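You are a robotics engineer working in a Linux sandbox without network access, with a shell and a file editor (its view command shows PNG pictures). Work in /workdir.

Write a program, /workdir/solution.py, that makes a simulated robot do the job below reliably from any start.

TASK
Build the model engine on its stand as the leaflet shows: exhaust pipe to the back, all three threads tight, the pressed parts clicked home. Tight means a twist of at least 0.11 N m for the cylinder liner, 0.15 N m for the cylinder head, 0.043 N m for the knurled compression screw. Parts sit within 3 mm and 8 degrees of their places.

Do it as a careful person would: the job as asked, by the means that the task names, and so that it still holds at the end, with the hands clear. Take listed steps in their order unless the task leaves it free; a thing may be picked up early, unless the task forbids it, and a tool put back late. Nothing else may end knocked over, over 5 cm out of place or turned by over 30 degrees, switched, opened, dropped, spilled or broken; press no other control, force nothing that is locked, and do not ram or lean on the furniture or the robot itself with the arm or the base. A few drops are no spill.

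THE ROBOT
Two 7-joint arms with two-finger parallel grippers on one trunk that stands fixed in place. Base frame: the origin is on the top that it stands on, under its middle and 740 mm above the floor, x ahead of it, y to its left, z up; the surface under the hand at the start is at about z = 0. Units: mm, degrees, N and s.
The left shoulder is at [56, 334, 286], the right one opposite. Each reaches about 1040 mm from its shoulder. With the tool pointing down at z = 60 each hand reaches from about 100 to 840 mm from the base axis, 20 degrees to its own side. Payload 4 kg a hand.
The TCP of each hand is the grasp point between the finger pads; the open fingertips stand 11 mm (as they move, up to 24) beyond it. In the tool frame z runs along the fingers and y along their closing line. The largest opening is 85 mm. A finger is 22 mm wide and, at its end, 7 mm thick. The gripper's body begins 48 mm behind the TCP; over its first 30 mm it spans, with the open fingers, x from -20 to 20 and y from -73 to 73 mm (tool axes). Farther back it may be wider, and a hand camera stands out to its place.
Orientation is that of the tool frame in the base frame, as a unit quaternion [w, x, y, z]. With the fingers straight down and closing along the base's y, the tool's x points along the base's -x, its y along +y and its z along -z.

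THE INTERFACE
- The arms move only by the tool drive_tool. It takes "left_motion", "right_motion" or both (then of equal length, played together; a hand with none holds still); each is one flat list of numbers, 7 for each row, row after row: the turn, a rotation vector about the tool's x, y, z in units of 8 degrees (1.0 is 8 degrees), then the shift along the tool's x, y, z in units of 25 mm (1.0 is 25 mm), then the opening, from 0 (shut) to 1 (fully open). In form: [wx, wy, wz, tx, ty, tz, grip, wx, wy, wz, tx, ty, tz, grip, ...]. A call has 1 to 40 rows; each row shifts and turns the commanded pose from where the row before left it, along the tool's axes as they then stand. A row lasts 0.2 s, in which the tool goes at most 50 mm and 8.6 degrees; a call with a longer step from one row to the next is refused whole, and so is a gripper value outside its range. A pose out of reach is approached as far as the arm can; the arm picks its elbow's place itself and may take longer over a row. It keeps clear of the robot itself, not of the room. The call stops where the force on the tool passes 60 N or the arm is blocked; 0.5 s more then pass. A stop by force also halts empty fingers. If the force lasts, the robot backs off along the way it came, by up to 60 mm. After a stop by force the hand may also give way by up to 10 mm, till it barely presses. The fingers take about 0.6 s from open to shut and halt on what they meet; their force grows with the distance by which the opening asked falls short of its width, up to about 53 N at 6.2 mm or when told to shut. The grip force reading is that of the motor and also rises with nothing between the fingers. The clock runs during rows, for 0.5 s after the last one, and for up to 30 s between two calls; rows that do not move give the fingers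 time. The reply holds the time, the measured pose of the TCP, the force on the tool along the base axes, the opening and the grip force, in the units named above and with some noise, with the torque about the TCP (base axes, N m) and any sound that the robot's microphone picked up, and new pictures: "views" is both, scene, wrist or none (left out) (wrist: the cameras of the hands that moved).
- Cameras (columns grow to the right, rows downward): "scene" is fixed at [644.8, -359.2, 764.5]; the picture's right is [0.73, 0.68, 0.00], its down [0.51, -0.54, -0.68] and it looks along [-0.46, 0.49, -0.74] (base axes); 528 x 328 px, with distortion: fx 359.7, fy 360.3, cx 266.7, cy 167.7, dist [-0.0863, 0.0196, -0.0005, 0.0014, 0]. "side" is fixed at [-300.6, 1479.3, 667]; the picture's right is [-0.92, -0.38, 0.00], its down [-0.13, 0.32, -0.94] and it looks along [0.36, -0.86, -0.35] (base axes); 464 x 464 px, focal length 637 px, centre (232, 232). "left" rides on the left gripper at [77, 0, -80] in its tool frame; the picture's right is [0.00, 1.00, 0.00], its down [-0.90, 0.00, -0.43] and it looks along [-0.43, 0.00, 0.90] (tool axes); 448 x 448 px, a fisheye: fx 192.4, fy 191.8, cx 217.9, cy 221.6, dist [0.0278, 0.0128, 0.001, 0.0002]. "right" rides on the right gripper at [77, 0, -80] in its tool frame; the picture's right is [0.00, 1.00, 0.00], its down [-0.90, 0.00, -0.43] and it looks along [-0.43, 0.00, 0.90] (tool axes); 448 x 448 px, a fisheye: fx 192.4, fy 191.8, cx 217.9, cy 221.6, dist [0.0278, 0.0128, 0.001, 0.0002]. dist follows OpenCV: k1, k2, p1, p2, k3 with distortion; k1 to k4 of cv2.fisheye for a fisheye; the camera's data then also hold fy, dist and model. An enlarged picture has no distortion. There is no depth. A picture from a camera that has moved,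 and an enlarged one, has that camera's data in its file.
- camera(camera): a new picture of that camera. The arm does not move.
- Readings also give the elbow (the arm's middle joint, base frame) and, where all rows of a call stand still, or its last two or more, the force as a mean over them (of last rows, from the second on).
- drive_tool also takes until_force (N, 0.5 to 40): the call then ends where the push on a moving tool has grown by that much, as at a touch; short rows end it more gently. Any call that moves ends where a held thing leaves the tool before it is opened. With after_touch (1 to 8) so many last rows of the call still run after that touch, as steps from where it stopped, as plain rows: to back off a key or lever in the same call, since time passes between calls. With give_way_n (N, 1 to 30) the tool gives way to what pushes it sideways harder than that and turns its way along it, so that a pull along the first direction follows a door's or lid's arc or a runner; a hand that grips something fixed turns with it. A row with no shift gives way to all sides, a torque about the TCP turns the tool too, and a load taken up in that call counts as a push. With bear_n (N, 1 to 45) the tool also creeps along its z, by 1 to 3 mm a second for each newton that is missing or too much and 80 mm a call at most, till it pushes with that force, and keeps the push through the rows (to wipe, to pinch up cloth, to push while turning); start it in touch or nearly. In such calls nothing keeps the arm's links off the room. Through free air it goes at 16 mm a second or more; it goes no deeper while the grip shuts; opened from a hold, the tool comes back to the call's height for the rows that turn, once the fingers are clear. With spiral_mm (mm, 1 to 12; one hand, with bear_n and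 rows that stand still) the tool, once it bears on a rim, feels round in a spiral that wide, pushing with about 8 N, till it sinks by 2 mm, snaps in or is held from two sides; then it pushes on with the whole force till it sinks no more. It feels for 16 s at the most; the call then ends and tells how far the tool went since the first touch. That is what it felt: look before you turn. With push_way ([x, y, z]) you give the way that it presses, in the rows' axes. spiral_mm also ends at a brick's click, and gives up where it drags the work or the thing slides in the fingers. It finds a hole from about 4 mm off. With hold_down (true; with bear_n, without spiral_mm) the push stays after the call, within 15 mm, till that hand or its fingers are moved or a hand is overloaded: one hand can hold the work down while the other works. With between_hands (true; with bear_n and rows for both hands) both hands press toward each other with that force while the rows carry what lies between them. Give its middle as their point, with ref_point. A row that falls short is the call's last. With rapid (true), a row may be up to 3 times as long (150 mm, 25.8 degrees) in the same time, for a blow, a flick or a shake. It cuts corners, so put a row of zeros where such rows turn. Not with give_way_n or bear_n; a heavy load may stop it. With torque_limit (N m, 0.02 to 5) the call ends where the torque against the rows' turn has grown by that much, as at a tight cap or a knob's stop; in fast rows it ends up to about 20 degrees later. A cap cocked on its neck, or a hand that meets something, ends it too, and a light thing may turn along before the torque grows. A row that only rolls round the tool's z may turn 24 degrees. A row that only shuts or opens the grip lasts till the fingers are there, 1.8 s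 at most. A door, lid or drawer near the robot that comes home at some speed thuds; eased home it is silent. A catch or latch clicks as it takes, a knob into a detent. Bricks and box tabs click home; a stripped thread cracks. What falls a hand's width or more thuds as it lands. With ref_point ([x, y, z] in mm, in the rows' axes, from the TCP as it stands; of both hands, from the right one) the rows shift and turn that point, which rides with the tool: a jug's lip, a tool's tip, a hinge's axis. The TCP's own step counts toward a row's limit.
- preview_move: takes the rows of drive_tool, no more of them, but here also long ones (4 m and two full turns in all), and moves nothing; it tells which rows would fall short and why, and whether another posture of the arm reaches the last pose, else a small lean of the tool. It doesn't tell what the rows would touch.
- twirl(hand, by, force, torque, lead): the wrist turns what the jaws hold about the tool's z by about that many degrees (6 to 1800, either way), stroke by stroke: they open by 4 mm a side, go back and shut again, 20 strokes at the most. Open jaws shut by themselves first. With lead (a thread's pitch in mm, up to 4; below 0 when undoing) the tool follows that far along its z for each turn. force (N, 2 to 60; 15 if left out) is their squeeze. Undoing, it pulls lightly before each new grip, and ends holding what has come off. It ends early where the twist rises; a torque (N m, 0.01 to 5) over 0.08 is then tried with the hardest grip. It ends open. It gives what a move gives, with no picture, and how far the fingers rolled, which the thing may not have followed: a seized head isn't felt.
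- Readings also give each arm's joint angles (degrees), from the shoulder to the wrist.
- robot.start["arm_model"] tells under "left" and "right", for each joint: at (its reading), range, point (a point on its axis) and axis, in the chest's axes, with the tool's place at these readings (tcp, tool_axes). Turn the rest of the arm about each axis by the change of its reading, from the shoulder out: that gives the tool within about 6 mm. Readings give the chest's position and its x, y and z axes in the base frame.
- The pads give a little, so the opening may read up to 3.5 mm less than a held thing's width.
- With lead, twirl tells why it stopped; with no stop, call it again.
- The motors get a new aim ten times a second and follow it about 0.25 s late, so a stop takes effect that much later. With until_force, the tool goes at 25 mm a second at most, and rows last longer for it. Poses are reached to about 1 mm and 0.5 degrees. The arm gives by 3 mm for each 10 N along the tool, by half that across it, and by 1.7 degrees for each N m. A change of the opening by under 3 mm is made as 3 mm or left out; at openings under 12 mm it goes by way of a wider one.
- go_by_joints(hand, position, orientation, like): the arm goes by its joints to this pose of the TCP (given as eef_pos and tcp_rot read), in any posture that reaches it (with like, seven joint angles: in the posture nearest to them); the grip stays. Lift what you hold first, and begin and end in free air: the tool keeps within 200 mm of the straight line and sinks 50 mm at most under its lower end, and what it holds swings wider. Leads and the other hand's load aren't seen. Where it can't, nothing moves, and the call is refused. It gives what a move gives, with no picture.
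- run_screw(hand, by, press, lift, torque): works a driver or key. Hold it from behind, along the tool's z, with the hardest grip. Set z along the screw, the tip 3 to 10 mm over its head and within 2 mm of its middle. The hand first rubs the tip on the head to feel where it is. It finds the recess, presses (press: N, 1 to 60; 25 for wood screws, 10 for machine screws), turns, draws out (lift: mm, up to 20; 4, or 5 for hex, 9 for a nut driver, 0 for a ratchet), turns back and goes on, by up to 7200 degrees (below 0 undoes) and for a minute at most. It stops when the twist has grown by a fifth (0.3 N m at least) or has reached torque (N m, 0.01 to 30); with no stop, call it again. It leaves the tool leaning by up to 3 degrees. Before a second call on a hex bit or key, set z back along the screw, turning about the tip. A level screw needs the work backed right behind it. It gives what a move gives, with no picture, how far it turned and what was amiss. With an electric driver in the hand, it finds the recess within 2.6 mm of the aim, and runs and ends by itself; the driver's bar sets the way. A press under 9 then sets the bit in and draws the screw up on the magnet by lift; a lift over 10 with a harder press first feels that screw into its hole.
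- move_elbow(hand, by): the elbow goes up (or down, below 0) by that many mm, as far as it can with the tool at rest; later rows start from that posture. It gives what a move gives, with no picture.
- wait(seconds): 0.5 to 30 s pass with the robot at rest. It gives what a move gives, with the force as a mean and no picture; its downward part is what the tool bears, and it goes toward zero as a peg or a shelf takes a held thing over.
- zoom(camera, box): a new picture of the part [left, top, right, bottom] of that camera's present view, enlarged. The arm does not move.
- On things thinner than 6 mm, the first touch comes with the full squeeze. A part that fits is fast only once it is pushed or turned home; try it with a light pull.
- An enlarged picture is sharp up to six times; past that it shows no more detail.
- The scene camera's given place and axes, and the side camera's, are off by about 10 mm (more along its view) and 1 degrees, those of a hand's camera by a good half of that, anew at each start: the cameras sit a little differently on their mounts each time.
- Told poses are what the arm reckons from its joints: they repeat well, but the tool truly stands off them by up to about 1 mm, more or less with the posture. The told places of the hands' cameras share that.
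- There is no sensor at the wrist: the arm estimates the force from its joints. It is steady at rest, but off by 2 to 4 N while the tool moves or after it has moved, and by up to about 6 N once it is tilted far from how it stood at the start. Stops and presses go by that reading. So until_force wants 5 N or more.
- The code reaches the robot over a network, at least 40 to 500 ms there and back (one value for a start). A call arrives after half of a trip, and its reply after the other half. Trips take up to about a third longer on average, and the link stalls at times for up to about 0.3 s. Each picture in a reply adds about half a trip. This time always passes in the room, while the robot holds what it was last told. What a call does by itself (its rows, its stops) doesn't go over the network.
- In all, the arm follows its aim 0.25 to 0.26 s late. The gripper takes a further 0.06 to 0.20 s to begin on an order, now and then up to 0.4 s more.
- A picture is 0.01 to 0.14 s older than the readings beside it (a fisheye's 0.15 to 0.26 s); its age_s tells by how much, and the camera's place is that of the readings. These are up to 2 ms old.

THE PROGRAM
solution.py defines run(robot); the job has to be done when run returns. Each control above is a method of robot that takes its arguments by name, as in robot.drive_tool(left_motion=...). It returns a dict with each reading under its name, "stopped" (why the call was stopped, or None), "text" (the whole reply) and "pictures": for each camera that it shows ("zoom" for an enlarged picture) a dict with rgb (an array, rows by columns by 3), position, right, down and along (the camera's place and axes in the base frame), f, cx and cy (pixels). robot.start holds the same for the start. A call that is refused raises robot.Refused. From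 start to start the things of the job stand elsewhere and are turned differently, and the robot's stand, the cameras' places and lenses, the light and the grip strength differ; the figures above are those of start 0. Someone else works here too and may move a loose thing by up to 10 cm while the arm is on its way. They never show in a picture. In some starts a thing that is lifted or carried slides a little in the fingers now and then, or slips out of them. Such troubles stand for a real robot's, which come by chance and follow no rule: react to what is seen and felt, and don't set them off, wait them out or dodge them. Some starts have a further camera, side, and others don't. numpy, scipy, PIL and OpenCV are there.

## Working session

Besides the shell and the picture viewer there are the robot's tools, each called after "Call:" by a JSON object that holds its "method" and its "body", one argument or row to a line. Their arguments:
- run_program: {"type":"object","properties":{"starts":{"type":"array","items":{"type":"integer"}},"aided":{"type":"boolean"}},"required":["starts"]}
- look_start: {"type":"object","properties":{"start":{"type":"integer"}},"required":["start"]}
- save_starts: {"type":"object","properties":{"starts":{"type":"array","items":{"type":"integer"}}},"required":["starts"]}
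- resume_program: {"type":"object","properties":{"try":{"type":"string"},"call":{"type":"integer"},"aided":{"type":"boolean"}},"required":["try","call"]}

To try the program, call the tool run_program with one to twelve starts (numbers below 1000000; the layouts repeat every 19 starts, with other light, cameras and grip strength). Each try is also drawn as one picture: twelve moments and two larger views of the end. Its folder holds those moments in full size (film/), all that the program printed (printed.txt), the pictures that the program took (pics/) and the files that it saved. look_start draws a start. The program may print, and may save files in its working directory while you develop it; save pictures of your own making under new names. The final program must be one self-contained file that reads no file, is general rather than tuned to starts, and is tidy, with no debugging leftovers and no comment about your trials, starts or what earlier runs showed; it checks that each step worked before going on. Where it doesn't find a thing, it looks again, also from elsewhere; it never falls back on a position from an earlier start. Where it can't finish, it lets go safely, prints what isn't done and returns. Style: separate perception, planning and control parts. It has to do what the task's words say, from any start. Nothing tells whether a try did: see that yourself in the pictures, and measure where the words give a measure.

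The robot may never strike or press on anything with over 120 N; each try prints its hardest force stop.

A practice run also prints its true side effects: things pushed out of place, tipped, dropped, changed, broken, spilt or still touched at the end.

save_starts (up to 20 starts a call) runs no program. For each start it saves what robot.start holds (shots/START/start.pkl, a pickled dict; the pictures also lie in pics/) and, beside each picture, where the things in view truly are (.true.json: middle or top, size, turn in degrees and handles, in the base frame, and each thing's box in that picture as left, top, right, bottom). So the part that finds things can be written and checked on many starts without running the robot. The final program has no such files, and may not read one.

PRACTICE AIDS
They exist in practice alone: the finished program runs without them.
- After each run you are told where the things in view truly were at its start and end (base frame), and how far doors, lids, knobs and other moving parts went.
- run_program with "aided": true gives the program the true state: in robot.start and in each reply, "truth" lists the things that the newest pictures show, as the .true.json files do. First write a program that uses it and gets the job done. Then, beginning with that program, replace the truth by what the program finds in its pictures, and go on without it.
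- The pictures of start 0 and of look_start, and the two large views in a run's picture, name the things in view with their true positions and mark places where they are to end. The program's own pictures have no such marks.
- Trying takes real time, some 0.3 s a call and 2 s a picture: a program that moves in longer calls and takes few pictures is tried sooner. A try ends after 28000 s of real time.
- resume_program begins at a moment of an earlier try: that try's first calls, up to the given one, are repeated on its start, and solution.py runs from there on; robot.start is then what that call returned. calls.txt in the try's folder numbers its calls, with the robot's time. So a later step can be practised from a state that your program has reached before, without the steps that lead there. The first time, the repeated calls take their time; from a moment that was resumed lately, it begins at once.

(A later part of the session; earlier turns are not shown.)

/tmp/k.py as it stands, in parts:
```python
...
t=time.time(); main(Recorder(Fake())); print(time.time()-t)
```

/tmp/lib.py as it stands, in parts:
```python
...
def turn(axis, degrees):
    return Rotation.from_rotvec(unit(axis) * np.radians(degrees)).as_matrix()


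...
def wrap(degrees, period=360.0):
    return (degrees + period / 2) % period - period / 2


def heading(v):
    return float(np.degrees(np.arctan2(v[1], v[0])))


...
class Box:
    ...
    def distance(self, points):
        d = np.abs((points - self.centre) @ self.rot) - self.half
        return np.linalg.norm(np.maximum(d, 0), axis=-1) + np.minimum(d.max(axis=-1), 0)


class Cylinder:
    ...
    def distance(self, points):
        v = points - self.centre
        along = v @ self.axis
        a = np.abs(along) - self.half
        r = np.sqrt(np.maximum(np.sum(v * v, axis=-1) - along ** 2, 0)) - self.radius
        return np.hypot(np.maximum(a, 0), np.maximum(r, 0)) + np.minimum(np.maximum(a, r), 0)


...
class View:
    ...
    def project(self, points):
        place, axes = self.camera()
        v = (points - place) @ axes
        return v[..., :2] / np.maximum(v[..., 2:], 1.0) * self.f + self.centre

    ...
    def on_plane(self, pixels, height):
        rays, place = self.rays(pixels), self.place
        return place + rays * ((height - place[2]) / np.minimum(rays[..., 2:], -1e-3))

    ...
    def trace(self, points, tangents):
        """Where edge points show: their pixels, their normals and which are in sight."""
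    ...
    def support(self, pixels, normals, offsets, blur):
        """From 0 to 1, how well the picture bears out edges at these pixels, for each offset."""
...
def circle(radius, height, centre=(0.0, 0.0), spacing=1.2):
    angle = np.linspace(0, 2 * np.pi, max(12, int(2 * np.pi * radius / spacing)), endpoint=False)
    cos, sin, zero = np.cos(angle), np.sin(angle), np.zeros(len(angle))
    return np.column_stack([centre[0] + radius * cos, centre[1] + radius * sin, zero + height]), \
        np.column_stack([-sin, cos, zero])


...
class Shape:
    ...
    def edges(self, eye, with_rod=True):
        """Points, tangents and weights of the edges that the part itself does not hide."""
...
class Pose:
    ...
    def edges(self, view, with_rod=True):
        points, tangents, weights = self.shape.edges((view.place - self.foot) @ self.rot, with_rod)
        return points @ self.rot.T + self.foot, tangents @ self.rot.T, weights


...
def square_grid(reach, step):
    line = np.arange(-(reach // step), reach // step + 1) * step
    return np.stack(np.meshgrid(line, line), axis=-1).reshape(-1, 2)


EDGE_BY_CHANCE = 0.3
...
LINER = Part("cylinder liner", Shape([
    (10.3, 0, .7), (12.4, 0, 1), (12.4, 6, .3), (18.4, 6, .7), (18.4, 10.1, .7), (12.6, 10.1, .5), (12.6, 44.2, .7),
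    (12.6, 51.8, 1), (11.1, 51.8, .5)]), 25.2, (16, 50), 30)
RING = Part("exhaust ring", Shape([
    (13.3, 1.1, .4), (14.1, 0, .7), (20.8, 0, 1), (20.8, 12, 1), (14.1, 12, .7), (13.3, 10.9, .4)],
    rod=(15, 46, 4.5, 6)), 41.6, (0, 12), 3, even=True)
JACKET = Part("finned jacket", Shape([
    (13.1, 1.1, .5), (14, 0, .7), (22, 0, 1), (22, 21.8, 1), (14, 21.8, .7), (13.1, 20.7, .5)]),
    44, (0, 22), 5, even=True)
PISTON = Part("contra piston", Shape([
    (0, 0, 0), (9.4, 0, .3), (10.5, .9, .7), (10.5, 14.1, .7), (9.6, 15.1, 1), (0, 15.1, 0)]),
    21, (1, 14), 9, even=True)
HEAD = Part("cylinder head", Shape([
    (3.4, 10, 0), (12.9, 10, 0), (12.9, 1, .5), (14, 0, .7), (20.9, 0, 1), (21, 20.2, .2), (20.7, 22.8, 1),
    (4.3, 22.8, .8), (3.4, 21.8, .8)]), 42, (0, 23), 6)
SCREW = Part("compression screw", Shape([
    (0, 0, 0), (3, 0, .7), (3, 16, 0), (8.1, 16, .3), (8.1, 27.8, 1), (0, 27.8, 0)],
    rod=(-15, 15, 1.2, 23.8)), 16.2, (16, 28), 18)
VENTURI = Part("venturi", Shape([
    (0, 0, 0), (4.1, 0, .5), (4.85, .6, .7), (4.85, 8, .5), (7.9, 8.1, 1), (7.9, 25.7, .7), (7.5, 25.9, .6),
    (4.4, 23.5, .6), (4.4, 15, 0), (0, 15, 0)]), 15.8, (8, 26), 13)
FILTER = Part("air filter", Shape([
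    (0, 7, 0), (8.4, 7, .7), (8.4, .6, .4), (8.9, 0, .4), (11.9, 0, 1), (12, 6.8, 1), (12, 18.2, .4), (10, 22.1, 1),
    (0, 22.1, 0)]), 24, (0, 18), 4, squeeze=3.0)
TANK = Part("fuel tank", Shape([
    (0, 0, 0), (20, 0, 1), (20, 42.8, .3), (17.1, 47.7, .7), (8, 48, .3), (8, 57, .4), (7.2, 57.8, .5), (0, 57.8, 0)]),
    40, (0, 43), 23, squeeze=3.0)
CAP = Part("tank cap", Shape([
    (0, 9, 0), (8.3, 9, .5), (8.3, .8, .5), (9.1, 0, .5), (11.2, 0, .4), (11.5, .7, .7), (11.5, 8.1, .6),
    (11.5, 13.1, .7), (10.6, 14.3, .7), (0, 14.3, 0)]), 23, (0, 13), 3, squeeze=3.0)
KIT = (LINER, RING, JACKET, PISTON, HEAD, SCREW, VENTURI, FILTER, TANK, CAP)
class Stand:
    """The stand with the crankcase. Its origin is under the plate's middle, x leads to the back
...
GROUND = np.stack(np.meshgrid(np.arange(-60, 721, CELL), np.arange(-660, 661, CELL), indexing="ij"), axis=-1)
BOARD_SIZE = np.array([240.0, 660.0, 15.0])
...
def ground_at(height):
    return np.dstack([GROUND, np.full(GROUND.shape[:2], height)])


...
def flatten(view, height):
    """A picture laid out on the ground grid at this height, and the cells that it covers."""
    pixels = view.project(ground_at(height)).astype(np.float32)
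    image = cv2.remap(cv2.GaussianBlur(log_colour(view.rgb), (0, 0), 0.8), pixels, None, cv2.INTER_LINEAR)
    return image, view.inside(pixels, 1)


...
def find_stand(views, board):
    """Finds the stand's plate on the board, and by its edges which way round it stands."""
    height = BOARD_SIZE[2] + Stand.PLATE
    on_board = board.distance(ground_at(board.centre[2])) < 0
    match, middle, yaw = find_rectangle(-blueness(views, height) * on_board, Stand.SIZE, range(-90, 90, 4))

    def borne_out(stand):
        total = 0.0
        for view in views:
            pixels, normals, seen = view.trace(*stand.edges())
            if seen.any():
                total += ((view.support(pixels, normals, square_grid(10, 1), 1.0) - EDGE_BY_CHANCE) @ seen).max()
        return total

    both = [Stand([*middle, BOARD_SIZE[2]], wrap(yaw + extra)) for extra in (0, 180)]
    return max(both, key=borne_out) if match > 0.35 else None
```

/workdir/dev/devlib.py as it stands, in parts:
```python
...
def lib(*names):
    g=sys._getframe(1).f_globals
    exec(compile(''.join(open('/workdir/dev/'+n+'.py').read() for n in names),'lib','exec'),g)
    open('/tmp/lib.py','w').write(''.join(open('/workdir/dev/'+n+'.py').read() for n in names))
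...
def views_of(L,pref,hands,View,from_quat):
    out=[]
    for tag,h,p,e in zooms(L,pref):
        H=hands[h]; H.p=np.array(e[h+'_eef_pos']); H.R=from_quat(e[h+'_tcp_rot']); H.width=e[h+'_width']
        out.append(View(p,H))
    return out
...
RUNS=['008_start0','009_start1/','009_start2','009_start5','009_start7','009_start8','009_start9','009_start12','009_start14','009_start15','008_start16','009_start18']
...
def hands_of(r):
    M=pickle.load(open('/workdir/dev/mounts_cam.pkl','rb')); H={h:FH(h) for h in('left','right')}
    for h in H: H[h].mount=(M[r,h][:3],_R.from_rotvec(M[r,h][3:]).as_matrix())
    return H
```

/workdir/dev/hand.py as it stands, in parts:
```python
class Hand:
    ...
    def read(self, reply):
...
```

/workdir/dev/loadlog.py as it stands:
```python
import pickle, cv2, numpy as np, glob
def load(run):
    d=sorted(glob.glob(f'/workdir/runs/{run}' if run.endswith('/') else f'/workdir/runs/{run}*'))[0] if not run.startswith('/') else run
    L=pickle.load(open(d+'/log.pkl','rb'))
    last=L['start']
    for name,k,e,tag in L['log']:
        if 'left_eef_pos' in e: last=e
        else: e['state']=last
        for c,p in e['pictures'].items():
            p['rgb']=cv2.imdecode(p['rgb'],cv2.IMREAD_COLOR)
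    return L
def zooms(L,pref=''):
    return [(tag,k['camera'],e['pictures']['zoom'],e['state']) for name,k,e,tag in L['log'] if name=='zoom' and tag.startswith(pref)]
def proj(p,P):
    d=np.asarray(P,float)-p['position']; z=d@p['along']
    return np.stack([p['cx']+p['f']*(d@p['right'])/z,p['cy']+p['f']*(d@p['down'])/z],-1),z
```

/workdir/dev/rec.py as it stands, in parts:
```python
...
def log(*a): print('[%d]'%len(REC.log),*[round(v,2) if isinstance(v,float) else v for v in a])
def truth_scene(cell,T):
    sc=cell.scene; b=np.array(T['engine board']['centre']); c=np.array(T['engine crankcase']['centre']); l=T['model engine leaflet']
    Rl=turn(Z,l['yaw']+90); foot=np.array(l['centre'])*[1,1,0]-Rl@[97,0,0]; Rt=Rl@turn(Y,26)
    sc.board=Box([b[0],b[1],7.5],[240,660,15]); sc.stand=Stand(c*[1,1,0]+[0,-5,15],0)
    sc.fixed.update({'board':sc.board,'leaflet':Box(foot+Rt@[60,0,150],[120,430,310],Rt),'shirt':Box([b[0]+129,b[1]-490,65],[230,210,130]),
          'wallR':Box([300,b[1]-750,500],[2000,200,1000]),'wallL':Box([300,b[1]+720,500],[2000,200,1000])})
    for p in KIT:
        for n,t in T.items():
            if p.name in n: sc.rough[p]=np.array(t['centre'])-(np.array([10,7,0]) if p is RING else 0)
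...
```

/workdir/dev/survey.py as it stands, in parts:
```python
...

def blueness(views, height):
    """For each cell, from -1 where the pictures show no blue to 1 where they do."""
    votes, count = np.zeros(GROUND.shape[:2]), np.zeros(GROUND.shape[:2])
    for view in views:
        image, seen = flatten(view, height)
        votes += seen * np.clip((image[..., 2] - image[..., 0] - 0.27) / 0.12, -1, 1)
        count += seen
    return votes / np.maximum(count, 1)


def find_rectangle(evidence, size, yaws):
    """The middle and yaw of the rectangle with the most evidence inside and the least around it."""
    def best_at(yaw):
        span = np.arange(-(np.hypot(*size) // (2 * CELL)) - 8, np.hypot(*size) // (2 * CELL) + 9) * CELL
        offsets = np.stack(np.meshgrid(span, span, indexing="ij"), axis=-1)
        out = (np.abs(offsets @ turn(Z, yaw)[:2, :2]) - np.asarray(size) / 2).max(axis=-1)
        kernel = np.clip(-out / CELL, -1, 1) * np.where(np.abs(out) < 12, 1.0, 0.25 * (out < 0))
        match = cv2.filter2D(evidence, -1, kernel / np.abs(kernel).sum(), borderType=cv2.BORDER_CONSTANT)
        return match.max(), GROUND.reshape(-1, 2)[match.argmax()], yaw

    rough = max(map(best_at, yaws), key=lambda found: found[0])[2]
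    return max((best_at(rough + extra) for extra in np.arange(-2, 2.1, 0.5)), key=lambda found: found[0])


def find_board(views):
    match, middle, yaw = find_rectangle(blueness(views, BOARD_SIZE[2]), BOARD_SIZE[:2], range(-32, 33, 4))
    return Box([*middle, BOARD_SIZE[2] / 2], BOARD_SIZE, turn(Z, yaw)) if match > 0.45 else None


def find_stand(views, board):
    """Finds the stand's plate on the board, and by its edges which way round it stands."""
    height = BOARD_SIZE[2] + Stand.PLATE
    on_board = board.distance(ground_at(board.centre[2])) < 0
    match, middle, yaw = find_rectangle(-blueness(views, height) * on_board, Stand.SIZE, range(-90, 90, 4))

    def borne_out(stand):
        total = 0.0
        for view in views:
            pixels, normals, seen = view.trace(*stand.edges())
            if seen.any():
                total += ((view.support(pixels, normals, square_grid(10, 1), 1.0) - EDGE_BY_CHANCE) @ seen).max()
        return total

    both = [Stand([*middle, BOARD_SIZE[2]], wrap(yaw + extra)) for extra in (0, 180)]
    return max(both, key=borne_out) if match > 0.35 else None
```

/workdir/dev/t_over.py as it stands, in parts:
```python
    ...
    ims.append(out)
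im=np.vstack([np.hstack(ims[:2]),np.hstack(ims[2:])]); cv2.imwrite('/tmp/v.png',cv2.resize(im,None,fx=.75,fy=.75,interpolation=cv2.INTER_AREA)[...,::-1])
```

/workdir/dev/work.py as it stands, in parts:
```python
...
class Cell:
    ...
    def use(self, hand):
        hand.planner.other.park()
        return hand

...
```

```bash
cd /workdir/dev; cat > /tmp/a.py <<'EOF'
import sys; sys.path.insert(0,'/workdir/dev')
from devlib import *
lib('a_geom','kin','space','view','shape','parts','survey')
for r in RUNS:
    L=load(r); H=hands_of(r); T={t['name']:t for t in L['start']['truth']}
    V=views_of(L,'over',H,View,from_quat)
    b=Box(np.array(T['engine board']['centre'])-[0,0,7.5],BOARD_SIZE)
    cols={};tab={}
    for v in V:
        im,seen=flatten(v,15); d=b.distance(ground_at(7.5)*1.0); m=seen&(d<-5); m2=seen&(d>10)&(GROUND[...,0]<b.centre[0]+130)
        if m.sum()>2000 and m2.sum()>2000: cols.setdefault(v.hand.name,[]).append(np.median(im[m],0)); tab.setdefault(v.hand.name,[]).append(np.median(im[m2],0)-np.median(im[m],0))
    print(r,[np.exp(np.mean(c,0)).round() for c in cols.values()],[round(float(np.mean(c,0)[2]-np.mean(c,0)[0]),2) for c in cols.values()],[np.mean(c,0) for c in tab.values()])
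EOF
python3 /tmp/a.py
```

```text
008_start0 [array([ 83.,  93., 109.], dtype=float32), array([ 83.,  94., 112.], dtype=float32)] [0.27, 0.3] [array([0.73, 0.4 , 0.01], dtype=float32), array([ 0.51,  0.3 , -0.03], dtype=float32)]
009_start1/ [array([ 81.,  97., 114.], dtype=float32), array([67., 79., 90.], dtype=float32)] [0.34, 0.29] [array([0.84, 0.49, 0.09], dtype=float32), array([0.71, 0.34, 0.  ], dtype=float32)]
009_start2 [array([ 85.,  98., 115.], dtype=float32), array([69., 82., 96.], dtype=float32)] [0.31, 0.32] [array([0.82, 0.48, 0.07], dtype=float32), array([ 0.58,  0.3 , -0.03], dtype=float32)]
009_start5 [array([76., 84., 97.], dtype=float32), array([71., 83., 97.], dtype=float32)] [0.25, 0.31] [array([0.81, 0.47, 0.07], dtype=float32), array([ 0.57,  0.29, -0.02], dtype=float32)]
009_start7 [array([67., 75., 88.], dtype=float32), array([ 73.,  84., 102.], dtype=float32)] [0.27, 0.34] [array([0.79, 0.44, 0.04], dtype=float32), array([0.89, 0.5 , 0.07], dtype=float32)]
009_start8 [array([ 76.,  89., 104.], dtype=float32), array([71., 79., 92.], dtype=float32)] [0.31, 0.26] [array([0.83, 0.48, 0.08], dtype=float32), array([0.54, 0.34, 0.02], dtype=float32)]
009_start9 [array([70., 83., 98.], dtype=float32), array([61., 74., 88.], dtype=float32)] [0.34, 0.36] [array([0.83, 0.48, 0.07], dtype=float32), array([0.5 , 0.32, 0.01], dtype=float32)]
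009_start12 [array([ 86.,  99., 114.], dtype=float32), array([71., 82., 95.], dtype=float32)] [0.29, 0.28] [array([0.82, 0.47, 0.06], dtype=float32), array([0.66, 0.34, 0.01], dtype=float32)]
009_start14 [array([ 75.,  89., 109.], dtype=float32), array([ 81., 104., 129.], dtype=float32)] [0.37, 0.47] [array([0.85, 0.5 , 0.08], dtype=float32), array([0.68, 0.35, 0.02], dtype=float32)]
009_start15 [array([ 90., 104., 120.], dtype=float32), array([ 82.,  91., 105.], dtype=float32)] [0.29, 0.24] [array([0.88, 0.53, 0.11], dtype=float32), array([0.68, 0.37, 0.02], dtype=float32)]
008_start16 [array([66., 74., 82.], dtype=float32), array([65., 73., 79.], dtype=float32)] [0.21, 0.19] [array([0.86, 0.51, 0.09], dtype=float32), array([0.53, 0.34, 0.02], dtype=float32)]
009_start18 [array([ 92., 101., 115.], dtype=float32), array([ 81.,  90., 104.], dtype=float32)] [0.23, 0.25] [array([0.78, 0.45, 0.05], dtype=float32), array([ 0.48,  0.28, -0.07], dtype=float32)]
```

```bash
cd /workdir/dev; python3 - <<'EOF'
s=open('survey.py').read()
a=s.index('def blueness'); b=s.index('def find_rectangle')
s=s[:a]+'''def blueness(views, height, threshold):
    """For each cell, from -1 where the pictures show no blue to 1 where they do."""
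    votes, count = np.zeros(GROUND.shape[:2]), np.zeros(GROUND.shape[:2])
    for view in views:
        image, seen = flatten(view, height)
        votes += seen * np.clip((image[..., 2] - image[..., 0] - threshold[view.hand]) / 0.06, -1, 1)
        count += seen
    return votes / np.maximum(count, 1)


def blue_samples(views, region):
    """For each hand's camera, blue against red in the cells of a region."""
    samples = {}
    for view in views:
        image, seen = flatten(view, BOARD_SIZE[2])
        samples.setdefault(view.hand, []).extend((image[..., 2] - image[..., 0])[seen & region])
    return samples


'''+s[b:]
s=s.replace('''    match, middle, yaw = find_rectangle(blueness(views, BOARD_SIZE[2]), BOARD_SIZE[:2], range(-32, 33, 4))
''','''    threshold = {hand: np.percentile(blue, [25, 92]) @ [0.4, 0.6] for hand, blue in blue_samples(views, True).items()}
    match, middle, yaw = find_rectangle(blueness(views, BOARD_SIZE[2], threshold), BOARD_SIZE[:2], range(-32, 33, 4))
''')
s=s.replace('''    match, middle, yaw = find_rectangle(-blueness(views, height) * on_board, Stand.SIZE, range(-90, 90, 4))
''','''    threshold = {hand: np.median(blue) - 0.16 for hand, blue in blue_samples(views, on_board).items()}
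    match, middle, yaw = find_rectangle(-blueness(views, height, threshold) * on_board, Stand.SIZE, range(-90, 90, 4))
''')
s=s.replace("    return Box([*middle, BOARD","    print('board',match)\n    return Box([*middle, BOARD").replace("    both = [","    print('stand',match,[borne_out(Stand([*middle, BOARD_SIZE[2]], wrap(yaw + extra))) for extra in (0, 180)])\n    both = [")
open('survey.py','w').write(s)
EOF
sed -i 's/,\[np.exp(np.mean.*$/)/' t_sur.py; python3 t_sur.py
```

```text
board 0.7615349608609895
stand 0.9051480230793729 [np.float64(580.3310180367548), np.float64(-33.90026965763501)]
008_start0 [-5. -2.] 0.0 [-3. -1.] 0.5 2.6s
board 0.6838342086133079
stand 0.826394569822364 [np.float64(406.64753232341565), np.float64(-193.7304521832057)]
009_start1/ [-3.  2.] 0.5 [-1. -1.] -2.5 2.4s
board 0.6364518962262876
stand 0.9026477817025621 [np.float64(497.7224156799804), np.float64(-62.425943645898144)]
009_start2 [  1. -10.] 0.5 [ 3. -1.] -0.5 2.6s
board 0.7039892292848738
stand 0.9290856721779076 [np.float64(495.7673810002147), np.float64(-48.794526988995216)]
009_start5 [-5.  6.] 0.5 [-3.  7.] 0.0 2.5s
board 0.6657025712979425
stand 0.7712786258851506 [np.float64(278.1452211921247), np.float64(-153.37648050101865)]
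009_start7 [-3.  2.] -0.5 [1. 1.] -2.0 2.5s
board 0.5850361553514926
stand 0.5768938121007261 [np.float64(63.05392133504458), np.float64(-260.43702918622387)]
009_start8 [-7.  6.] -2.0 [3. 3.] 0.0 2.3s
board 0.6444560089232879
stand 0.9283443521142193 [np.float64(695.008731296241), np.float64(-74.90889616131668)]
009_start9 [ 5. -4.] 0.5 [ 7. -1.] -0.5 2.2s
board 0.7292715504156083
stand 0.912948562380608 [np.float64(647.4669984781949), np.float64(-119.81408825971366)]
009_start12 [-5. -2.] -0.5 [-1. -3.] -1.0 2.3s
board 0.7629733132558116
stand 0.8691898043419526 [np.float64(586.3406956269025), np.float64(-128.95855908525857)]
009_start14 [-1. -2.] 0.0 [ 1. -3.] -1.0 2.3s
board 0.7272475198484439
stand 0.8465094098762084 [np.float64(620.5728107262728), np.float64(-72.31045616545259)]
009_start15 [-3.  2.] -0.5 [-3.  1.] 0.0 2.4s
board 0.6556478046733136
stand 0.8881657382461425 [np.float64(693.3040612083314), np.float64(-112.35901070548246)]
008_start16 [ 1. -6.] -0.5 [ 3. -1.] 0.5 2.3s
board 0.7121975430061789
stand 0.8338920550777491 [np.float64(656.5234543401117), np.float64(-85.82902246470248)]
009_start18 [-5. -2.] -0.5 [-3.  1.] 0.5 2.3s
```

```bash
cd /workdir/dev; sed -i "/print('board'/d; /print('stand'/d" survey.py; cat > /tmp/a.py <<'EOF'
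import sys; sys.path.insert(0,'/workdir/dev')
from devlib import *
lib('a_geom','kin','space','view','shape','parts','survey')
import matplotlib; matplotlib.use('Agg'); import matplotlib.pyplot as plt
def backdrop(image, region):
    """The smooth colour of a surface, without the things on it."""
    step=4
    small, inside = image[::step, ::step], region[::step, ::step]
    if inside.sum() < 30: return None
    smooth = np.broadcast_to(np.median(small[inside], axis=0), small.shape)
    for sigma, light in ((12,.6),(8,.4),(4,.3)):
        d = small - smooth
        level = d.mean(axis=2)
        weight = inside * np.exp(-(level / light) ** 2 - np.sum((d - level[..., None]) ** 2, axis=2) / 0.09 ** 2)
        weight=weight.astype(np.float32)
        smooth = smooth + cv2.GaussianBlur(d * weight[..., None], (0, 0), sigma) / (cv2.GaussianBlur(weight, (0, 0), sigma)[..., None] + 0.02)
    return cv2.resize(smooth.astype(np.float32), image.shape[1::-1])
data={}
ims=[]
for r in RUNS:
    L=load(r); H=hands_of(r); T={t['name']:t for t in L['start']['truth']}
    V=views_of(L,'over',H,View,from_quat)
    b=Box(np.array(T['engine board']['centre'])-[0,0,7.5],BOARD_SIZE); d=b.distance(ground_at(7.5))
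    lf=T['model engine leaflet']['centre'][0]-110
    out=np.zeros(GROUND.shape[:2]+(3,)); 
    for v in V:
        im,seen=flatten(v,15)
        B=backdrop(im,seen&(d<-5)); Tb=backdrop(im,seen&(d>8)&(GROUND[...,0]<lf)&(GROUND[...,0]>60))
        if B is None or Tb is None: continue
        N=np.where((d<0)[...,None],im-B+np.log([80,92,108]),im-Tb+np.log([170,142,114]))
        out[seen]=N[seen]
        for n,t in T.items():
            if n.startswith(('engine','model','club','carbon')): continue
            c=np.array(t['centre'],float); px=v.project(c)
            if not v.inside(px,25): continue
            g=v.on_plane(px,15)[:2]; rad=min(t['size'][:2])/2*0.8
            if 'ring' in n: g=g-[10,7]; rad=20
            m=np.linalg.norm(GROUND-g,axis=2)<rad
            data.setdefault(n,[]).append(N[m])
    ims.append(np.clip(np.exp(out)-12,0,255).astype(np.uint8)[::-1,::-1][40:])
cv2.imwrite('/tmp/v2.png',np.vstack([np.hstack(ims[i:i+3]) for i in (0,3,6,9)])[...,::-1])
fig,ax=plt.subplots(2,10,figsize=(20,7))
for i,(n,a) in enumerate(data.items()):
    for x in a:
        c=np.clip((np.exp(x)-12)/255,0,1); ax[0,i].scatter(x[:,0]-x[:,1],x[:,2]-x[:,1],c=c,s=2); ax[1,i].scatter(x[:,2]-x[:,0],x.mean(1),c=c,s=2)
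    ax[0,i].set_title(n[-12:]); ax[0,i].set_xlim(-1.2,1.6); ax[0,i].set_ylim(-1.6,1); ax[1,i].set_xlim(-1.8,1.8); ax[1,i].set_ylim(2.4,5.8); ax[0,i].grid(); ax[1,i].grid()
plt.tight_layout(); plt.savefig('/tmp/v.png',dpi=90)
EOF
python3 /tmp/a.py
```

```text
Traceback (most recent call last):
  File "/tmp/a.py", line 4, in <module>
    import matplotlib; matplotlib.use('Agg'); import matplotlib.pyplot as plt
    ^^^^^^^^^^^^^^^^^
ModuleNotFoundError: No module named 'matplotlib'
```

```bash
cd /workdir/dev; python3 - <<'EOF'
s=open('/tmp/a.py').read()
s=s.replace("import matplotlib; matplotlib.use('Agg'); import matplotlib.pyplot as plt\n","")
s=s[:s.index('fig,ax')]+'''
S=340; out=np.full((4*S,5*S,3),150,np.uint8)
for i,(n,a) in enumerate(data.items()):
    x=np.vstack(a); c=np.clip(np.exp(x)-12,0,255).astype(np.uint8)
    for k,(u,v) in enumerate((((x[:,0]-x[:,1]+1.4)/3,(1.4-(x[:,2]-x[:,1]))/3),((x[:,2]-x[:,0]+1.8)/3.6,(6-x.mean(1))/3.6))):
        o=out[(i//5*2+k)*S:(i//5*2+k+1)*S,i%5*S:(i%5+1)*S]; o[0]=0;o[:,0]=0
        o[np.clip(v*S,0,S-1).astype(int),np.clip(u*S,0,S-1).astype(int)]=c
        for B,col in ((np.log([80,92,108]),(0,0,255)),(np.log([170,142,114]),(255,0,0))):
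            uu,vv=(((B[0]-B[1]+1.4)/3,(1.4-(B[2]-B[1]))/3),((B[2]-B[0]+1.8)/3.6,(6-B.mean())/3.6))[k]; cv2.circle(o,(int(uu*S),int(vv*S)),4,col,1)
        cv2.putText(o,n[-12:],(5,15),0,.5,(0,0,0))
    f=np.column_stack([x[:,0]-x[:,1],x[:,2]-x[:,1],x.mean(1)]); print(n.ljust(26),len(a),np.percentile(f,[10,50,90],axis=0).T.round(2).tolist())
cv2.imwrite('/tmp/v.png',out[...,::-1])
'''
open('/tmp/a.py','w').write(s)
EOF
python3 /tmp/a.py
```

```text
fuel tank                  19 [[0.04, 0.08, 0.1], [-0.16, -0.14, -0.1], [5.15, 5.33, 5.42]]
cylinder liner             24 [[-0.01, 0.03, 0.13], [-0.13, 0.01, 0.05], [3.98, 4.42, 4.99]]
cylinder head              16 [[-0.07, 0.02, 0.1], [-0.07, 0.03, 0.12], [3.03, 3.28, 3.86]]
intake venturi             21 [[-0.9, -0.79, -0.62], [0.36, 0.48, 0.53], [3.77, 4.26, 4.8]]
air filter                 20 [[-0.57, -0.51, -0.19], [-0.55, -0.51, -0.19], [3.99, 4.59, 4.73]]
exhaust ring               20 [[-0.11, 0.02, 0.09], [-0.06, 0.01, 0.13], [3.92, 4.48, 4.9]]
finned jacket              24 [[-0.05, 0.59, 1.35], [-0.18, 0.06, 0.15], [3.03, 4.03, 4.39]]
contra piston              13 [[0.27, 0.31, 0.33], [-1.0, -0.98, -0.88], [4.44, 4.62, 4.71]]
tank cap                   16 [[0.21, 0.28, 0.31], [-1.56, -1.41, -1.07], [4.64, 4.82, 4.87]]
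knurled compression screw  13 [[0.08, 0.11, 0.28], [-0.24, -0.08, -0.07], [4.51, 4.7, 4.75]]
```

View /tmp/v2.png

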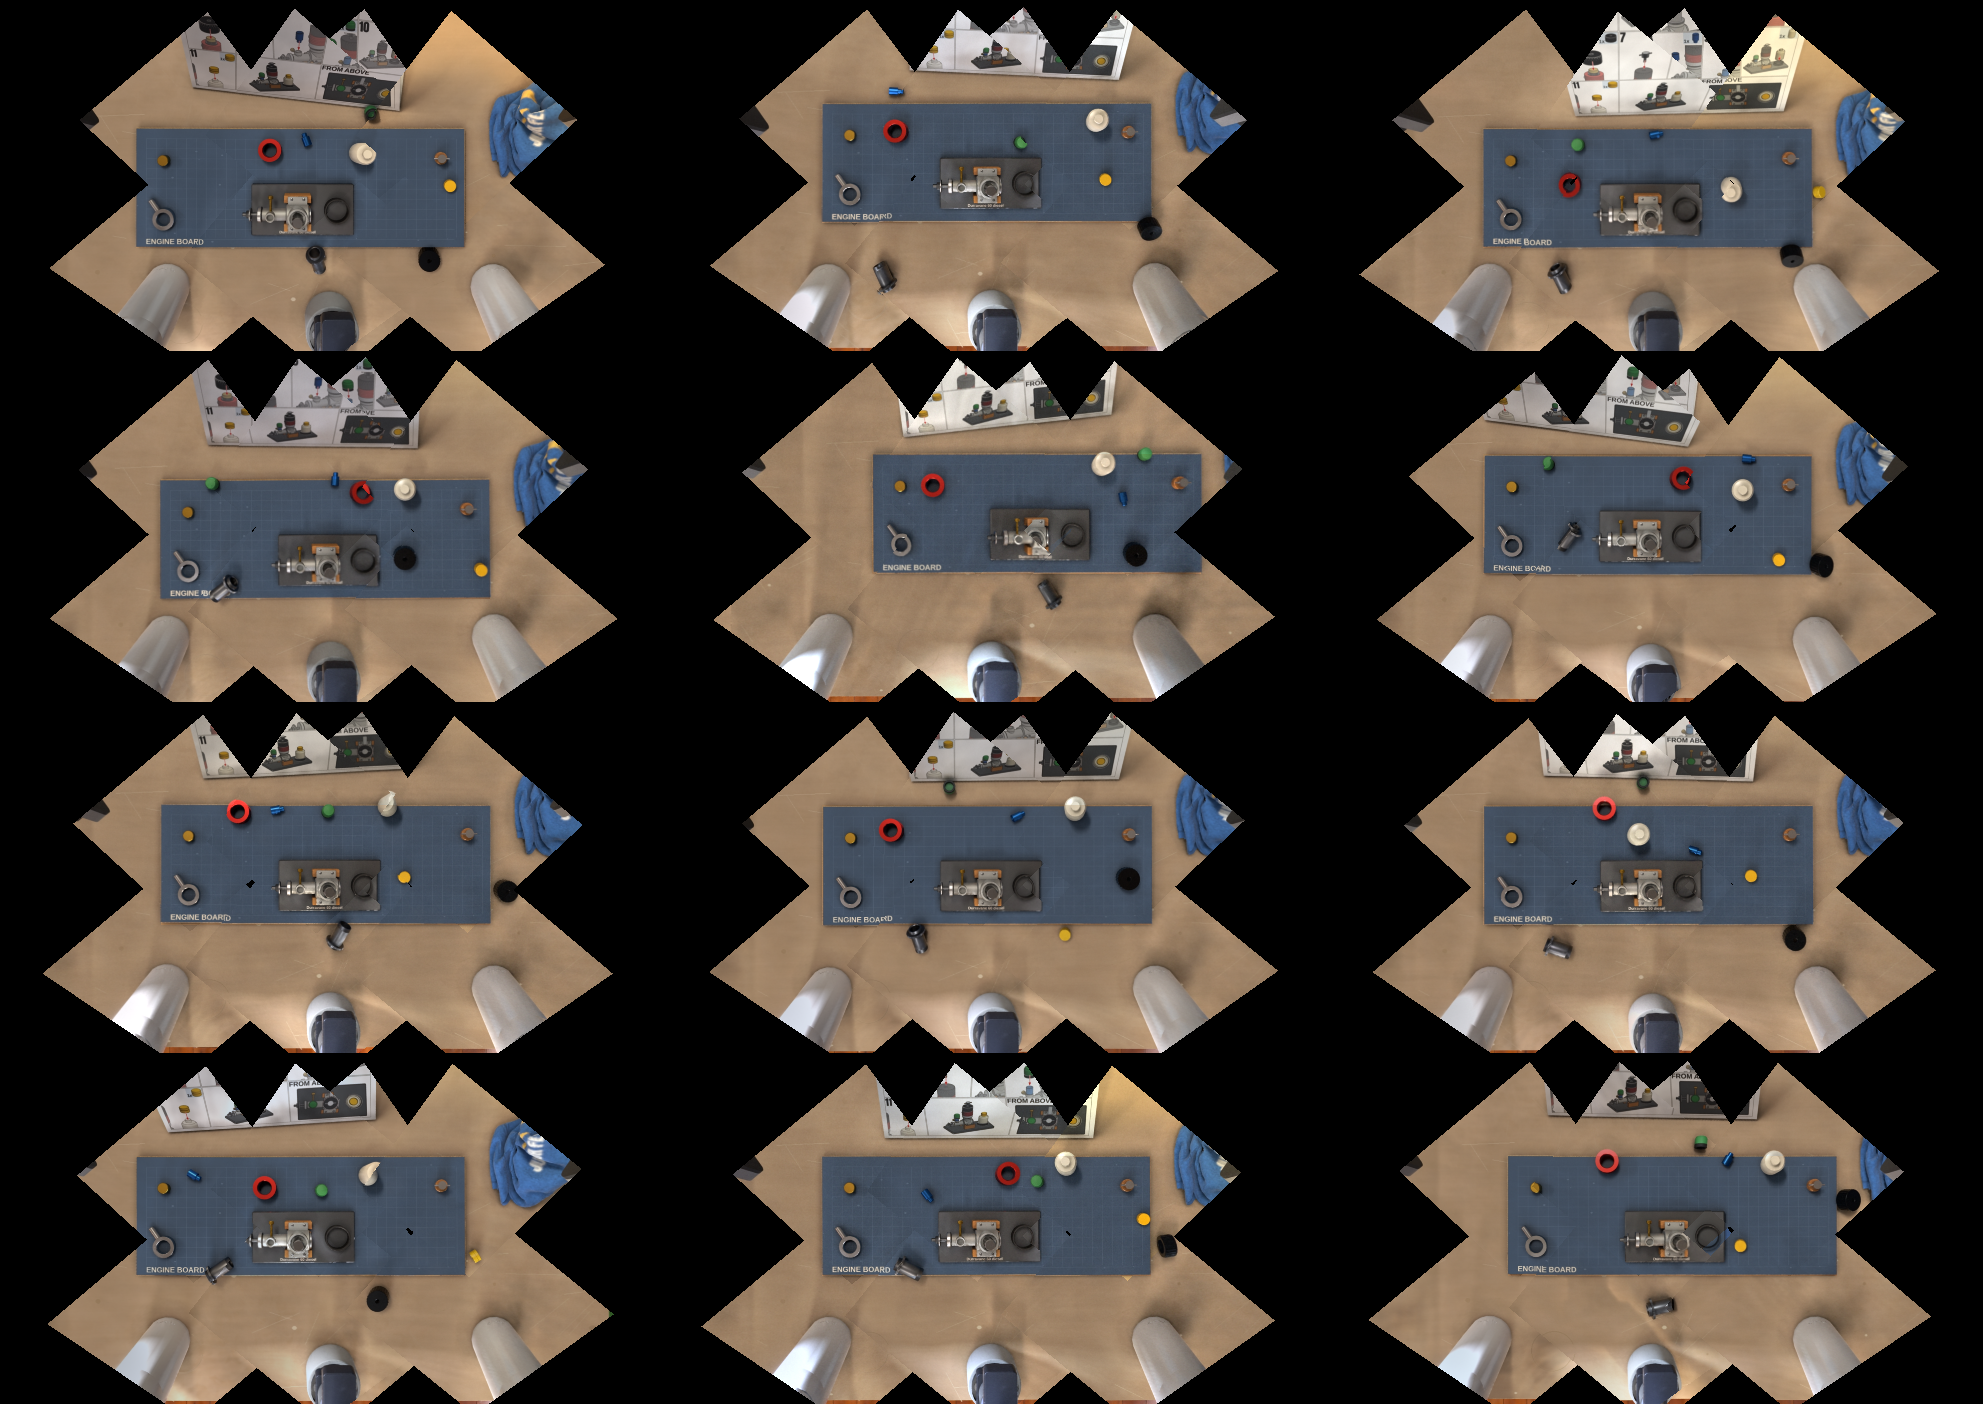

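```bash
cd /workdir/dev; cat > survey.py <<'EOF'


# ----------------------------------------------------------------------------
# Perception: the table as seen from above
# ----------------------------------------------------------------------------

CELL = 2.0
GROUND = np.stack(np.meshgrid(np.arange(-40, 721, CELL), np.arange(-660, 661, CELL), indexing="ij"), axis=-1)
BOARD_SIZE = np.array([240.0, 660.0, 15.0])
LEAFLET_WIDTH, LEAFLET_HEIGHT, LEAFLET_LEAN = 420.0, 310.0, 26.0

# Logarithms of red over green, blue over green and brightness, each with its spread.
COLOURS = {
    "board": ((-0.14, 0.16, 4.53), (0.05, 0.05, 0.30)),
    "table": ((0.18, -0.22, 4.94), (0.06, 0.06, 0.33)),
    "white": ((0.08, -0.13, 5.35), (0.05, 0.06, 0.15)),
    "steel": ((0.04, -0.02, 4.50), (0.06, 0.07, 0.45)),
    "black": ((0.02, 0.03, 3.25), (0.10, 0.10, 0.35)),
    "blue": ((-0.72, 0.45, 4.25), (0.20, 0.12, 0.45)),
    "green": ((-0.45, -0.42, 4.30), (0.15, 0.15, 0.50)),
    "red": ((1.15, 0.00, 4.20), (0.30, 0.15, 0.45)),
    "brass": ((0.31, -0.90, 4.60), (0.08, 0.15, 0.35)),
    "yellow": ((0.27, -1.35, 4.80), (0.08, 0.20, 0.28)),
    "wood": ((0.42, -0.42, 4.65), (0.08, 0.10, 0.30)),
}


def ground_at(height):
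    return np.dstack([GROUND, np.full(GROUND.shape[:2], height)])


def flatten(view, height):
    """A picture's colours, laid out on the ground grid at this height, and the cells that it covers."""
    pixels = view.project(ground_at(height)).astype(np.float32)
    image = np.log(cv2.GaussianBlur(view.rgb.astype(np.float32), (0, 0), 0.8) + 12)
    red, green, blue = cv2.split(cv2.remap(image, pixels, None, cv2.INTER_LINEAR))
    return np.dstack([red - green, blue - green, (red + green + blue) / 3]), view.inside(pixels, 1)


def disc(radius):
    size = 2 * int(round(radius / CELL)) + 1
    return cv2.getStructuringElement(cv2.MORPH_ELLIPSE, (size, size))


def blueness(views, height, region, threshold):
    """For each cell, from -1 where the pictures show no blue to 1 where they do.
    The threshold is drawn from what each camera sees in the region."""
    layers = [(image[..., 1] - image[..., 0], seen) for image, seen in (flatten(view, height) for view in views)]
    votes, count = np.zeros(GROUND.shape[:2]), np.zeros(GROUND.shape[:2])
    for hand in {view.hand for view in views}:
        own = [layer for layer, view in zip(layers, views) if view.hand is hand]
        samples = np.concatenate([blue[seen & region] for blue, seen in own])
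        for blue, seen in own if len(samples) else ():
            votes += seen * np.clip((blue - threshold(samples)) / 0.06, -1, 1)
            count += seen
    return votes / np.maximum(count, 1)


def find_rectangle(evidence, size, yaws, open_back=False):
    """How well a rectangle matches the evidence at best, and its middle and yaw there."""
    span = np.arange(-(np.hypot(*size) // (2 * CELL)) - 8, np.hypot(*size) // (2 * CELL) + 9) * CELL
    offsets = np.stack(np.meshgrid(span, span, indexing="ij"), axis=-1)

    def best_at(yaw):
        local = offsets @ turn(Z, yaw)[:2, :2]
        out = (np.abs(local) - np.asarray(size) / 2).max(axis=-1)
        kernel = np.clip(-out / CELL, -1, 1) * np.where(np.abs(out) < 12, 1.0, 0.25 * (out < 0))
        if open_back:
            kernel[local[..., 0] > 0] = 0
        match = cv2.filter2D(evidence, -1, kernel / np.abs(kernel).sum(), borderType=cv2.BORDER_CONSTANT)
        return match.max(), GROUND.reshape(-1, 2)[match.argmax()], yaw

    rough = max(map(best_at, yaws), key=lambda found: found[0])[2]
    return max((best_at(rough + extra) for extra in np.arange(-2, 2.1, 0.5)), key=lambda found: found[0])


def find_board(views):
    blue = blueness(views, BOARD_SIZE[2], True, lambda samples: np.percentile(samples, [25, 92]) @ [0.4, 0.6])
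    match, middle, yaw = find_rectangle(blue, BOARD_SIZE[:2], range(-32, 33, 4))
    return Box([*middle, BOARD_SIZE[2] / 2], BOARD_SIZE, turn(Z, yaw)) if match > 0.4 else None


def find_stand(views, board):
    """Finds the stand's plate on the board, and by its edges which way round it stands."""
    on_board = board.distance(ground_at(board.centre[2])) < 0
    blue = blueness(views, BOARD_SIZE[2] + Stand.PLATE, on_board, lambda samples: np.median(samples) - 0.16)
    match, middle, yaw = find_rectangle(-blue * on_board, Stand.SIZE, range(-90, 90, 4))

    def borne_out(stand):
        total = 0.0
        for view in views:
            pixels, normals, seen = view.trace(*stand.edges())
            if seen.any():
                total += ((view.support(pixels, normals, square_grid(10, 1), 1.0) - EDGE_BY_CHANCE) @ seen).max()
        return total

    both = [Stand([*middle, BOARD_SIZE[2]], wrap(yaw + extra)) for extra in (0, 180)]
    return max(both, key=borne_out) if match > 0.35 else None


def shading(image, region, start):
    """How the light changes a surface's colour from place to place, without the things that lie on it."""
    small, inside = image[::4, ::4], region[::4, ::4]
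    smooth = np.broadcast_to(np.float32(start), small.shape)
    for sigma, spread in ((12, (0.09, 0.09, 0.6)), (8, (0.07, 0.07, 0.4)), (4, (0.06, 0.06, 0.3))):
        rest = small - smooth
        weight = (inside * np.exp(-np.sum((rest / spread) ** 2, axis=2))).astype(np.float32)
        total = cv2.GaussianBlur(weight, (0, 0), sigma)[..., None] + 0.02
        smooth = smooth + cv2.GaussianBlur(rest * weight[..., None], (0, 0), sigma) / total
    return cv2.resize(smooth, image.shape[1::-1])


def hidden(view, solids, height):
    """The cells that solids hide from a view."""
    points = ground_at(height)[::2, ::2]
    near = view.inside(view.project(points), -8)
    rays = view.place - points[near]
    steps = points[near][:, None] + (rays / rays[:, 2:])[:, None] * np.arange(0, min(400, view.place[2] - 50), 12.0)[:, None]
    mask = np.zeros(near.shape, np.uint8)
    for solid in solids:
        mask[near] |= solid.distance(steps).min(axis=1) < 5
    return cv2.resize(mask, GROUND.shape[1::-1], interpolation=cv2.INTER_NEAREST) > 0


class Overview:
    """Pictures from above, with the light evened out and each cell sorted into the known colours."""

    HEIGHT = 18.0

    def __init__(self, views, board, solids):
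        self.views, self.layers = views, []
        edge = board.distance(ground_at(board.centre[2]))
        self.on_board = edge < 0
        means, spreads = np.array(list(COLOURS.values()), np.float32).transpose(1, 0, 2)
        for view in views:
            image, seen = flatten(view, self.HEIGHT)
            seen &= ~hidden(view, solids + view.blockers, self.HEIGHT)
            image -= self.light(image, seen & (edge < -5), seen & (edge > 8))
            likely = np.zeros(seen.shape + (len(COLOURS),), np.float32)
            odds = (1 + np.sum(((image[seen][:, None] - means) / spreads) ** 2, axis=2) / 6) ** -5
            likely[seen] = odds / (odds.sum(axis=1, keepdims=True) + 2e-4)
            self.layers.append((likely.astype(np.float16), seen))

    def light(self, image, board, table):
        """What the light and the camera add to the colours, as told by the board and the table."""
        offsets = []
        for region, name in ((board, "board"), (table, "table")):
            usual = np.array(COLOURS[name][0])
            samples = image[region] - usual
            samples = samples[np.abs(samples[:, :2] - [0.03, -0.03]).max(axis=1) < 0.17]
            offsets.append(np.median(samples, axis=0) if len(samples) > 600 else None)
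        known = [offset for offset in offsets if offset is not None] or [np.zeros(3)]
        board, table = (shading(image - np.float32(COLOURS[name][0]), region, known[0] if offset is None else offset)
                        for region, name, offset in zip((board, table), ("board", "table"), offsets))
        return np.where(self.on_board[..., None], board, table)

    def share(self, names):
        """For each picture, how likely each cell has one of these colours, and the cells that it shows."""
        index = [list(COLOURS).index(name) for name in names]
        return [(likely[..., index].sum(axis=2, dtype=np.float32), seen) for likely, seen in self.layers]

    def covered(self, height):
        """For each cell at this height, from -1 where the bare table or board shows to 1 where something covers it."""
        votes, count = np.zeros(GROUND.shape[:2]), np.zeros(GROUND.shape[:2])
        for view, (table, seen), (board, _) in zip(self.views, self.share(["table"]), self.share(["board"])):
            cells = (view.on_plane(view.project(ground_at(height)), self.HEIGHT)[..., :2] - GROUND[0, 0]) / CELL
            vote = np.dstack([1 - 2 * (table + board * self.on_board), np.ones(seen.shape)]) * seen[..., None]
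            vote = cv2.remap(vote, cells[..., ::-1].astype(np.float32), None, cv2.INTER_LINEAR)
            votes, count = votes + vote[..., 0], count + vote[..., 1]
        return votes / np.maximum(count, 1)

    def find_leaflet(self):
        """The leaflet's solid, found by its foot."""
        evidence = self.covered(2.0) * ~self.on_board
        match, middle, yaw = find_rectangle(evidence, (120, LEAFLET_WIDTH), range(-32, 33, 4), open_back=True)
        if match < 0.4:
            return None
        foot, rot = np.append(middle, 0) - turn(Z, yaw) @ [60, 0, 0], turn(Z, yaw) @ turn(Y, LEAFLET_LEAN)
        return Box(foot + rot @ [40, 0, LEAFLET_HEIGHT / 2 - 10], [80, LEAFLET_WIDTH + 10, LEAFLET_HEIGHT + 20], rot)

    def find_clutter(self, places):
        """Whatever large thing lies on the table, apart from the parts at these places."""
        mask = (cv2.GaussianBlur(self.covered(10.0), (0, 0), 1.5) > 0) & ~self.on_board
        for part, place in places.items():
            mask &= np.linalg.norm(GROUND - place[:2], axis=2) > part.shape.reach + 6
        mask = cv2.morphologyEx(mask.astype(np.uint8), cv2.MORPH_CLOSE, disc(6))
        return Heap(cv2.morphologyEx(mask, cv2.MORPH_OPEN, disc(32)) > 0)

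    def sightings(self, part, count=3):
        """The likeliest places of a part, each with how well it matches, the best first."""
        hole, core, apart = part.spot
        span = np.arange(-20, 21) * CELL
        radius = np.hypot(*np.meshgrid(span, span))
        inner = (radius >= hole) & (radius <= core)
        outer = (radius > apart) & (radius <= apart + 7)
        kernel = inner / inner.sum() - outer / outer.sum() - 0.5 * (radius < hole - 3) / max(1, (radius < hole - 3).sum())
        total, weight = np.zeros(GROUND.shape[:2], np.float32), np.zeros(GROUND.shape[:2], np.float32)
        for view, (likely, seen) in zip(self.views, self.share([part.colour])):
            height = ground_at(part.shape.length * 0.6 + 10)
            cells = (view.on_plane(view.project(height), self.HEIGHT)[..., :2] - GROUND[0, 0]) / CELL
            shown = cv2.filter2D(seen.astype(np.float32), -1, inner / inner.sum()) ** 2
            match = np.dstack([cv2.filter2D(likely, -1, kernel) * shown, shown])
            match = cv2.remap(match, cells[..., ::-1].astype(np.float32), None, cv2.INTER_LINEAR)
            total, weight = total + match[..., 0], weight + match[..., 1]
        match, found = total / (weight + 0.3), []
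        for _ in range(count):
            place = GROUND.reshape(-1, 2)[match.argmax()]
            level = BOARD_SIZE[2] * self.on_board.flat[match.argmax()]
            found.append((float(match.max()), np.append(place, level + min(part.shape.length, 2 * part.shape.radius) / 2)))
            match[np.linalg.norm(GROUND - place, axis=2) < 30] = -1
        return found


class Heap:
    """A soft thing of unknown height, taken to rise steeply from its outline."""

    def __init__(self, mask):
        inside, outside = (cv2.distanceTransform(m.astype(np.uint8), cv2.DIST_L2, 5) for m in (mask, ~mask))
        self.outline = np.minimum(outside - inside, 500) * CELL

    def distance(self, points):
        cells = np.clip(np.round((points[..., :2] - GROUND[0, 0]) / CELL).astype(int), 0, np.array(self.outline.shape) - 1)
        beside, height = self.outline[cells[..., 0], cells[..., 1]], points[..., 2]
        return np.maximum(np.maximum(beside, height - 140), (height - 10 + 1.5 * beside) / 1.8)
EOF
cat > t_sur.py <<'EOF'
from devlib import *
lib('a_geom','kin','space','view','shape','parts','survey')
for p,c,s in ((LINER,'steel',(0,12,30)),(RING,'steel',(14,20,24)),(JACKET,'red',(0,20,28)),(PISTON,'brass',(0,8,15)),(HEAD,'black',(0,14,28)),(SCREW,'steel',(0,6,12)),(VENTURI,'blue',(0,7,16)),(FILTER,'green',(0,11,19)),(TANK,'white',(0,17,34)),(CAP,'yellow',(0,9,17))): p.colour=c; p.spot=s
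ims=[]
for r in RUNS:
    L=load(r); H=hands_of(r); T={t['name']:t for t in L['start']['truth']}
    V=views_of(L,'over',H,View,from_quat); t=time.time()
    b=find_board(V); s=find_stand(V,b)
    solids=[Cylinder([0, 0, 0], [0, 0, 65], 55),Box([-15, 0, 62], [180, 60, 125])]+[Cylinder([56,y,0],[56,y,330],55) for y in (334,-334)]+s.solids()
    o=Overview(V,b,solids); lf=o.find_leaflet(); t1=time.time()-t
    o=Overview(V,b,solids+[lf])
    l=T['model engine leaflet']; Rl=turn(Z,l['yaw']+90); foot=np.array(l['centre'])*[1,1,0]-Rl@[97,0,0]
    f2=lf.centre-lf.rot@[40,0,LEAFLET_HEIGHT/2-10]
    print(r,b.centre[:2]-T['engine board']['centre'][:2],s.origin[:2]-T['engine crankcase']['centre'][:2]+[0,5],s.yaw,'leaf',(f2-foot)[:2],heading(lf.rot[:,0])-l['yaw']-90,'%.1fs'%t1)
    places={}; line=''
    for p in KIT:
        S=o.sightings(p); c=np.array([t for n,t in T.items() if p.name in n][0]['centre'],float)-(np.array([10,7,0]) if p is RING else 0)
        e=[np.linalg.norm((q-c)[:2]) for m,q in S]; i=int(np.argmin(e)); places[p]=S[i][1]
        line+='%s%s %.0f %.2f/%.2f  '%(p.name.split()[-1][:4],'!'*i,e[i],S[i][0],S[1 if i==0 else 0][0])
    print('   ',line)
    hp=o.find_clutter(places); cov=o.covered(10.)
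    im=np.dstack([(cov+1)*127]*3).astype(np.uint8); im[hp.outline<0,2]=0
    ims.append(im[::-1,::-1][40:])
cv2.imwrite('/tmp/v2.png',cv2.resize(np.vstack([np.hstack(ims[i:i+3]) for i in (0,3,6,9)]),None,fx=.8,fy=.8,interpolation=cv2.INTER_AREA)[...,::-1])
EOF
python3 t_sur.py
```

```text
008_start0 [-1.  2.] [1. 1.] 0.0 leaf [ 0.66 -2.03] 0.5 4.1s
    line 4 0.61/0.57  ring 5 0.67/0.19  jack 3 0.51/0.14  pist 2 0.73/0.49  head 8 0.89/0.56  scre 2 0.72/0.57  vent 4 0.89/0.60  filt 3 0.58/0.03  tank 4 0.77/0.06  cap 1 0.87/0.04  
009_start1/ [1. 0.] [ 1. -1.] -0.5 leaf [  1.92 -10.46] 0.5 4.3s
    line 17 0.72/0.67  ring 5 0.74/0.20  jack 1 0.56/0.10  pist 3 0.69/0.09  head 8 0.74/0.45  scre 9 0.65/0.60  vent 4 0.76/0.61  filt 1 0.90/0.01  tank 5 0.74/0.24  cap 3 0.86/0.07  Traceback (most recent call last):
  File "/workdir/dev/t_sur.py", line 11, in <module>
    o=Overview(V,b,solids+[lf])
  File "lib", line 808, in __init__
  File "lib", line 792, in hidden
AttributeError: 'NoneType' object has no attribute 'distance'
```

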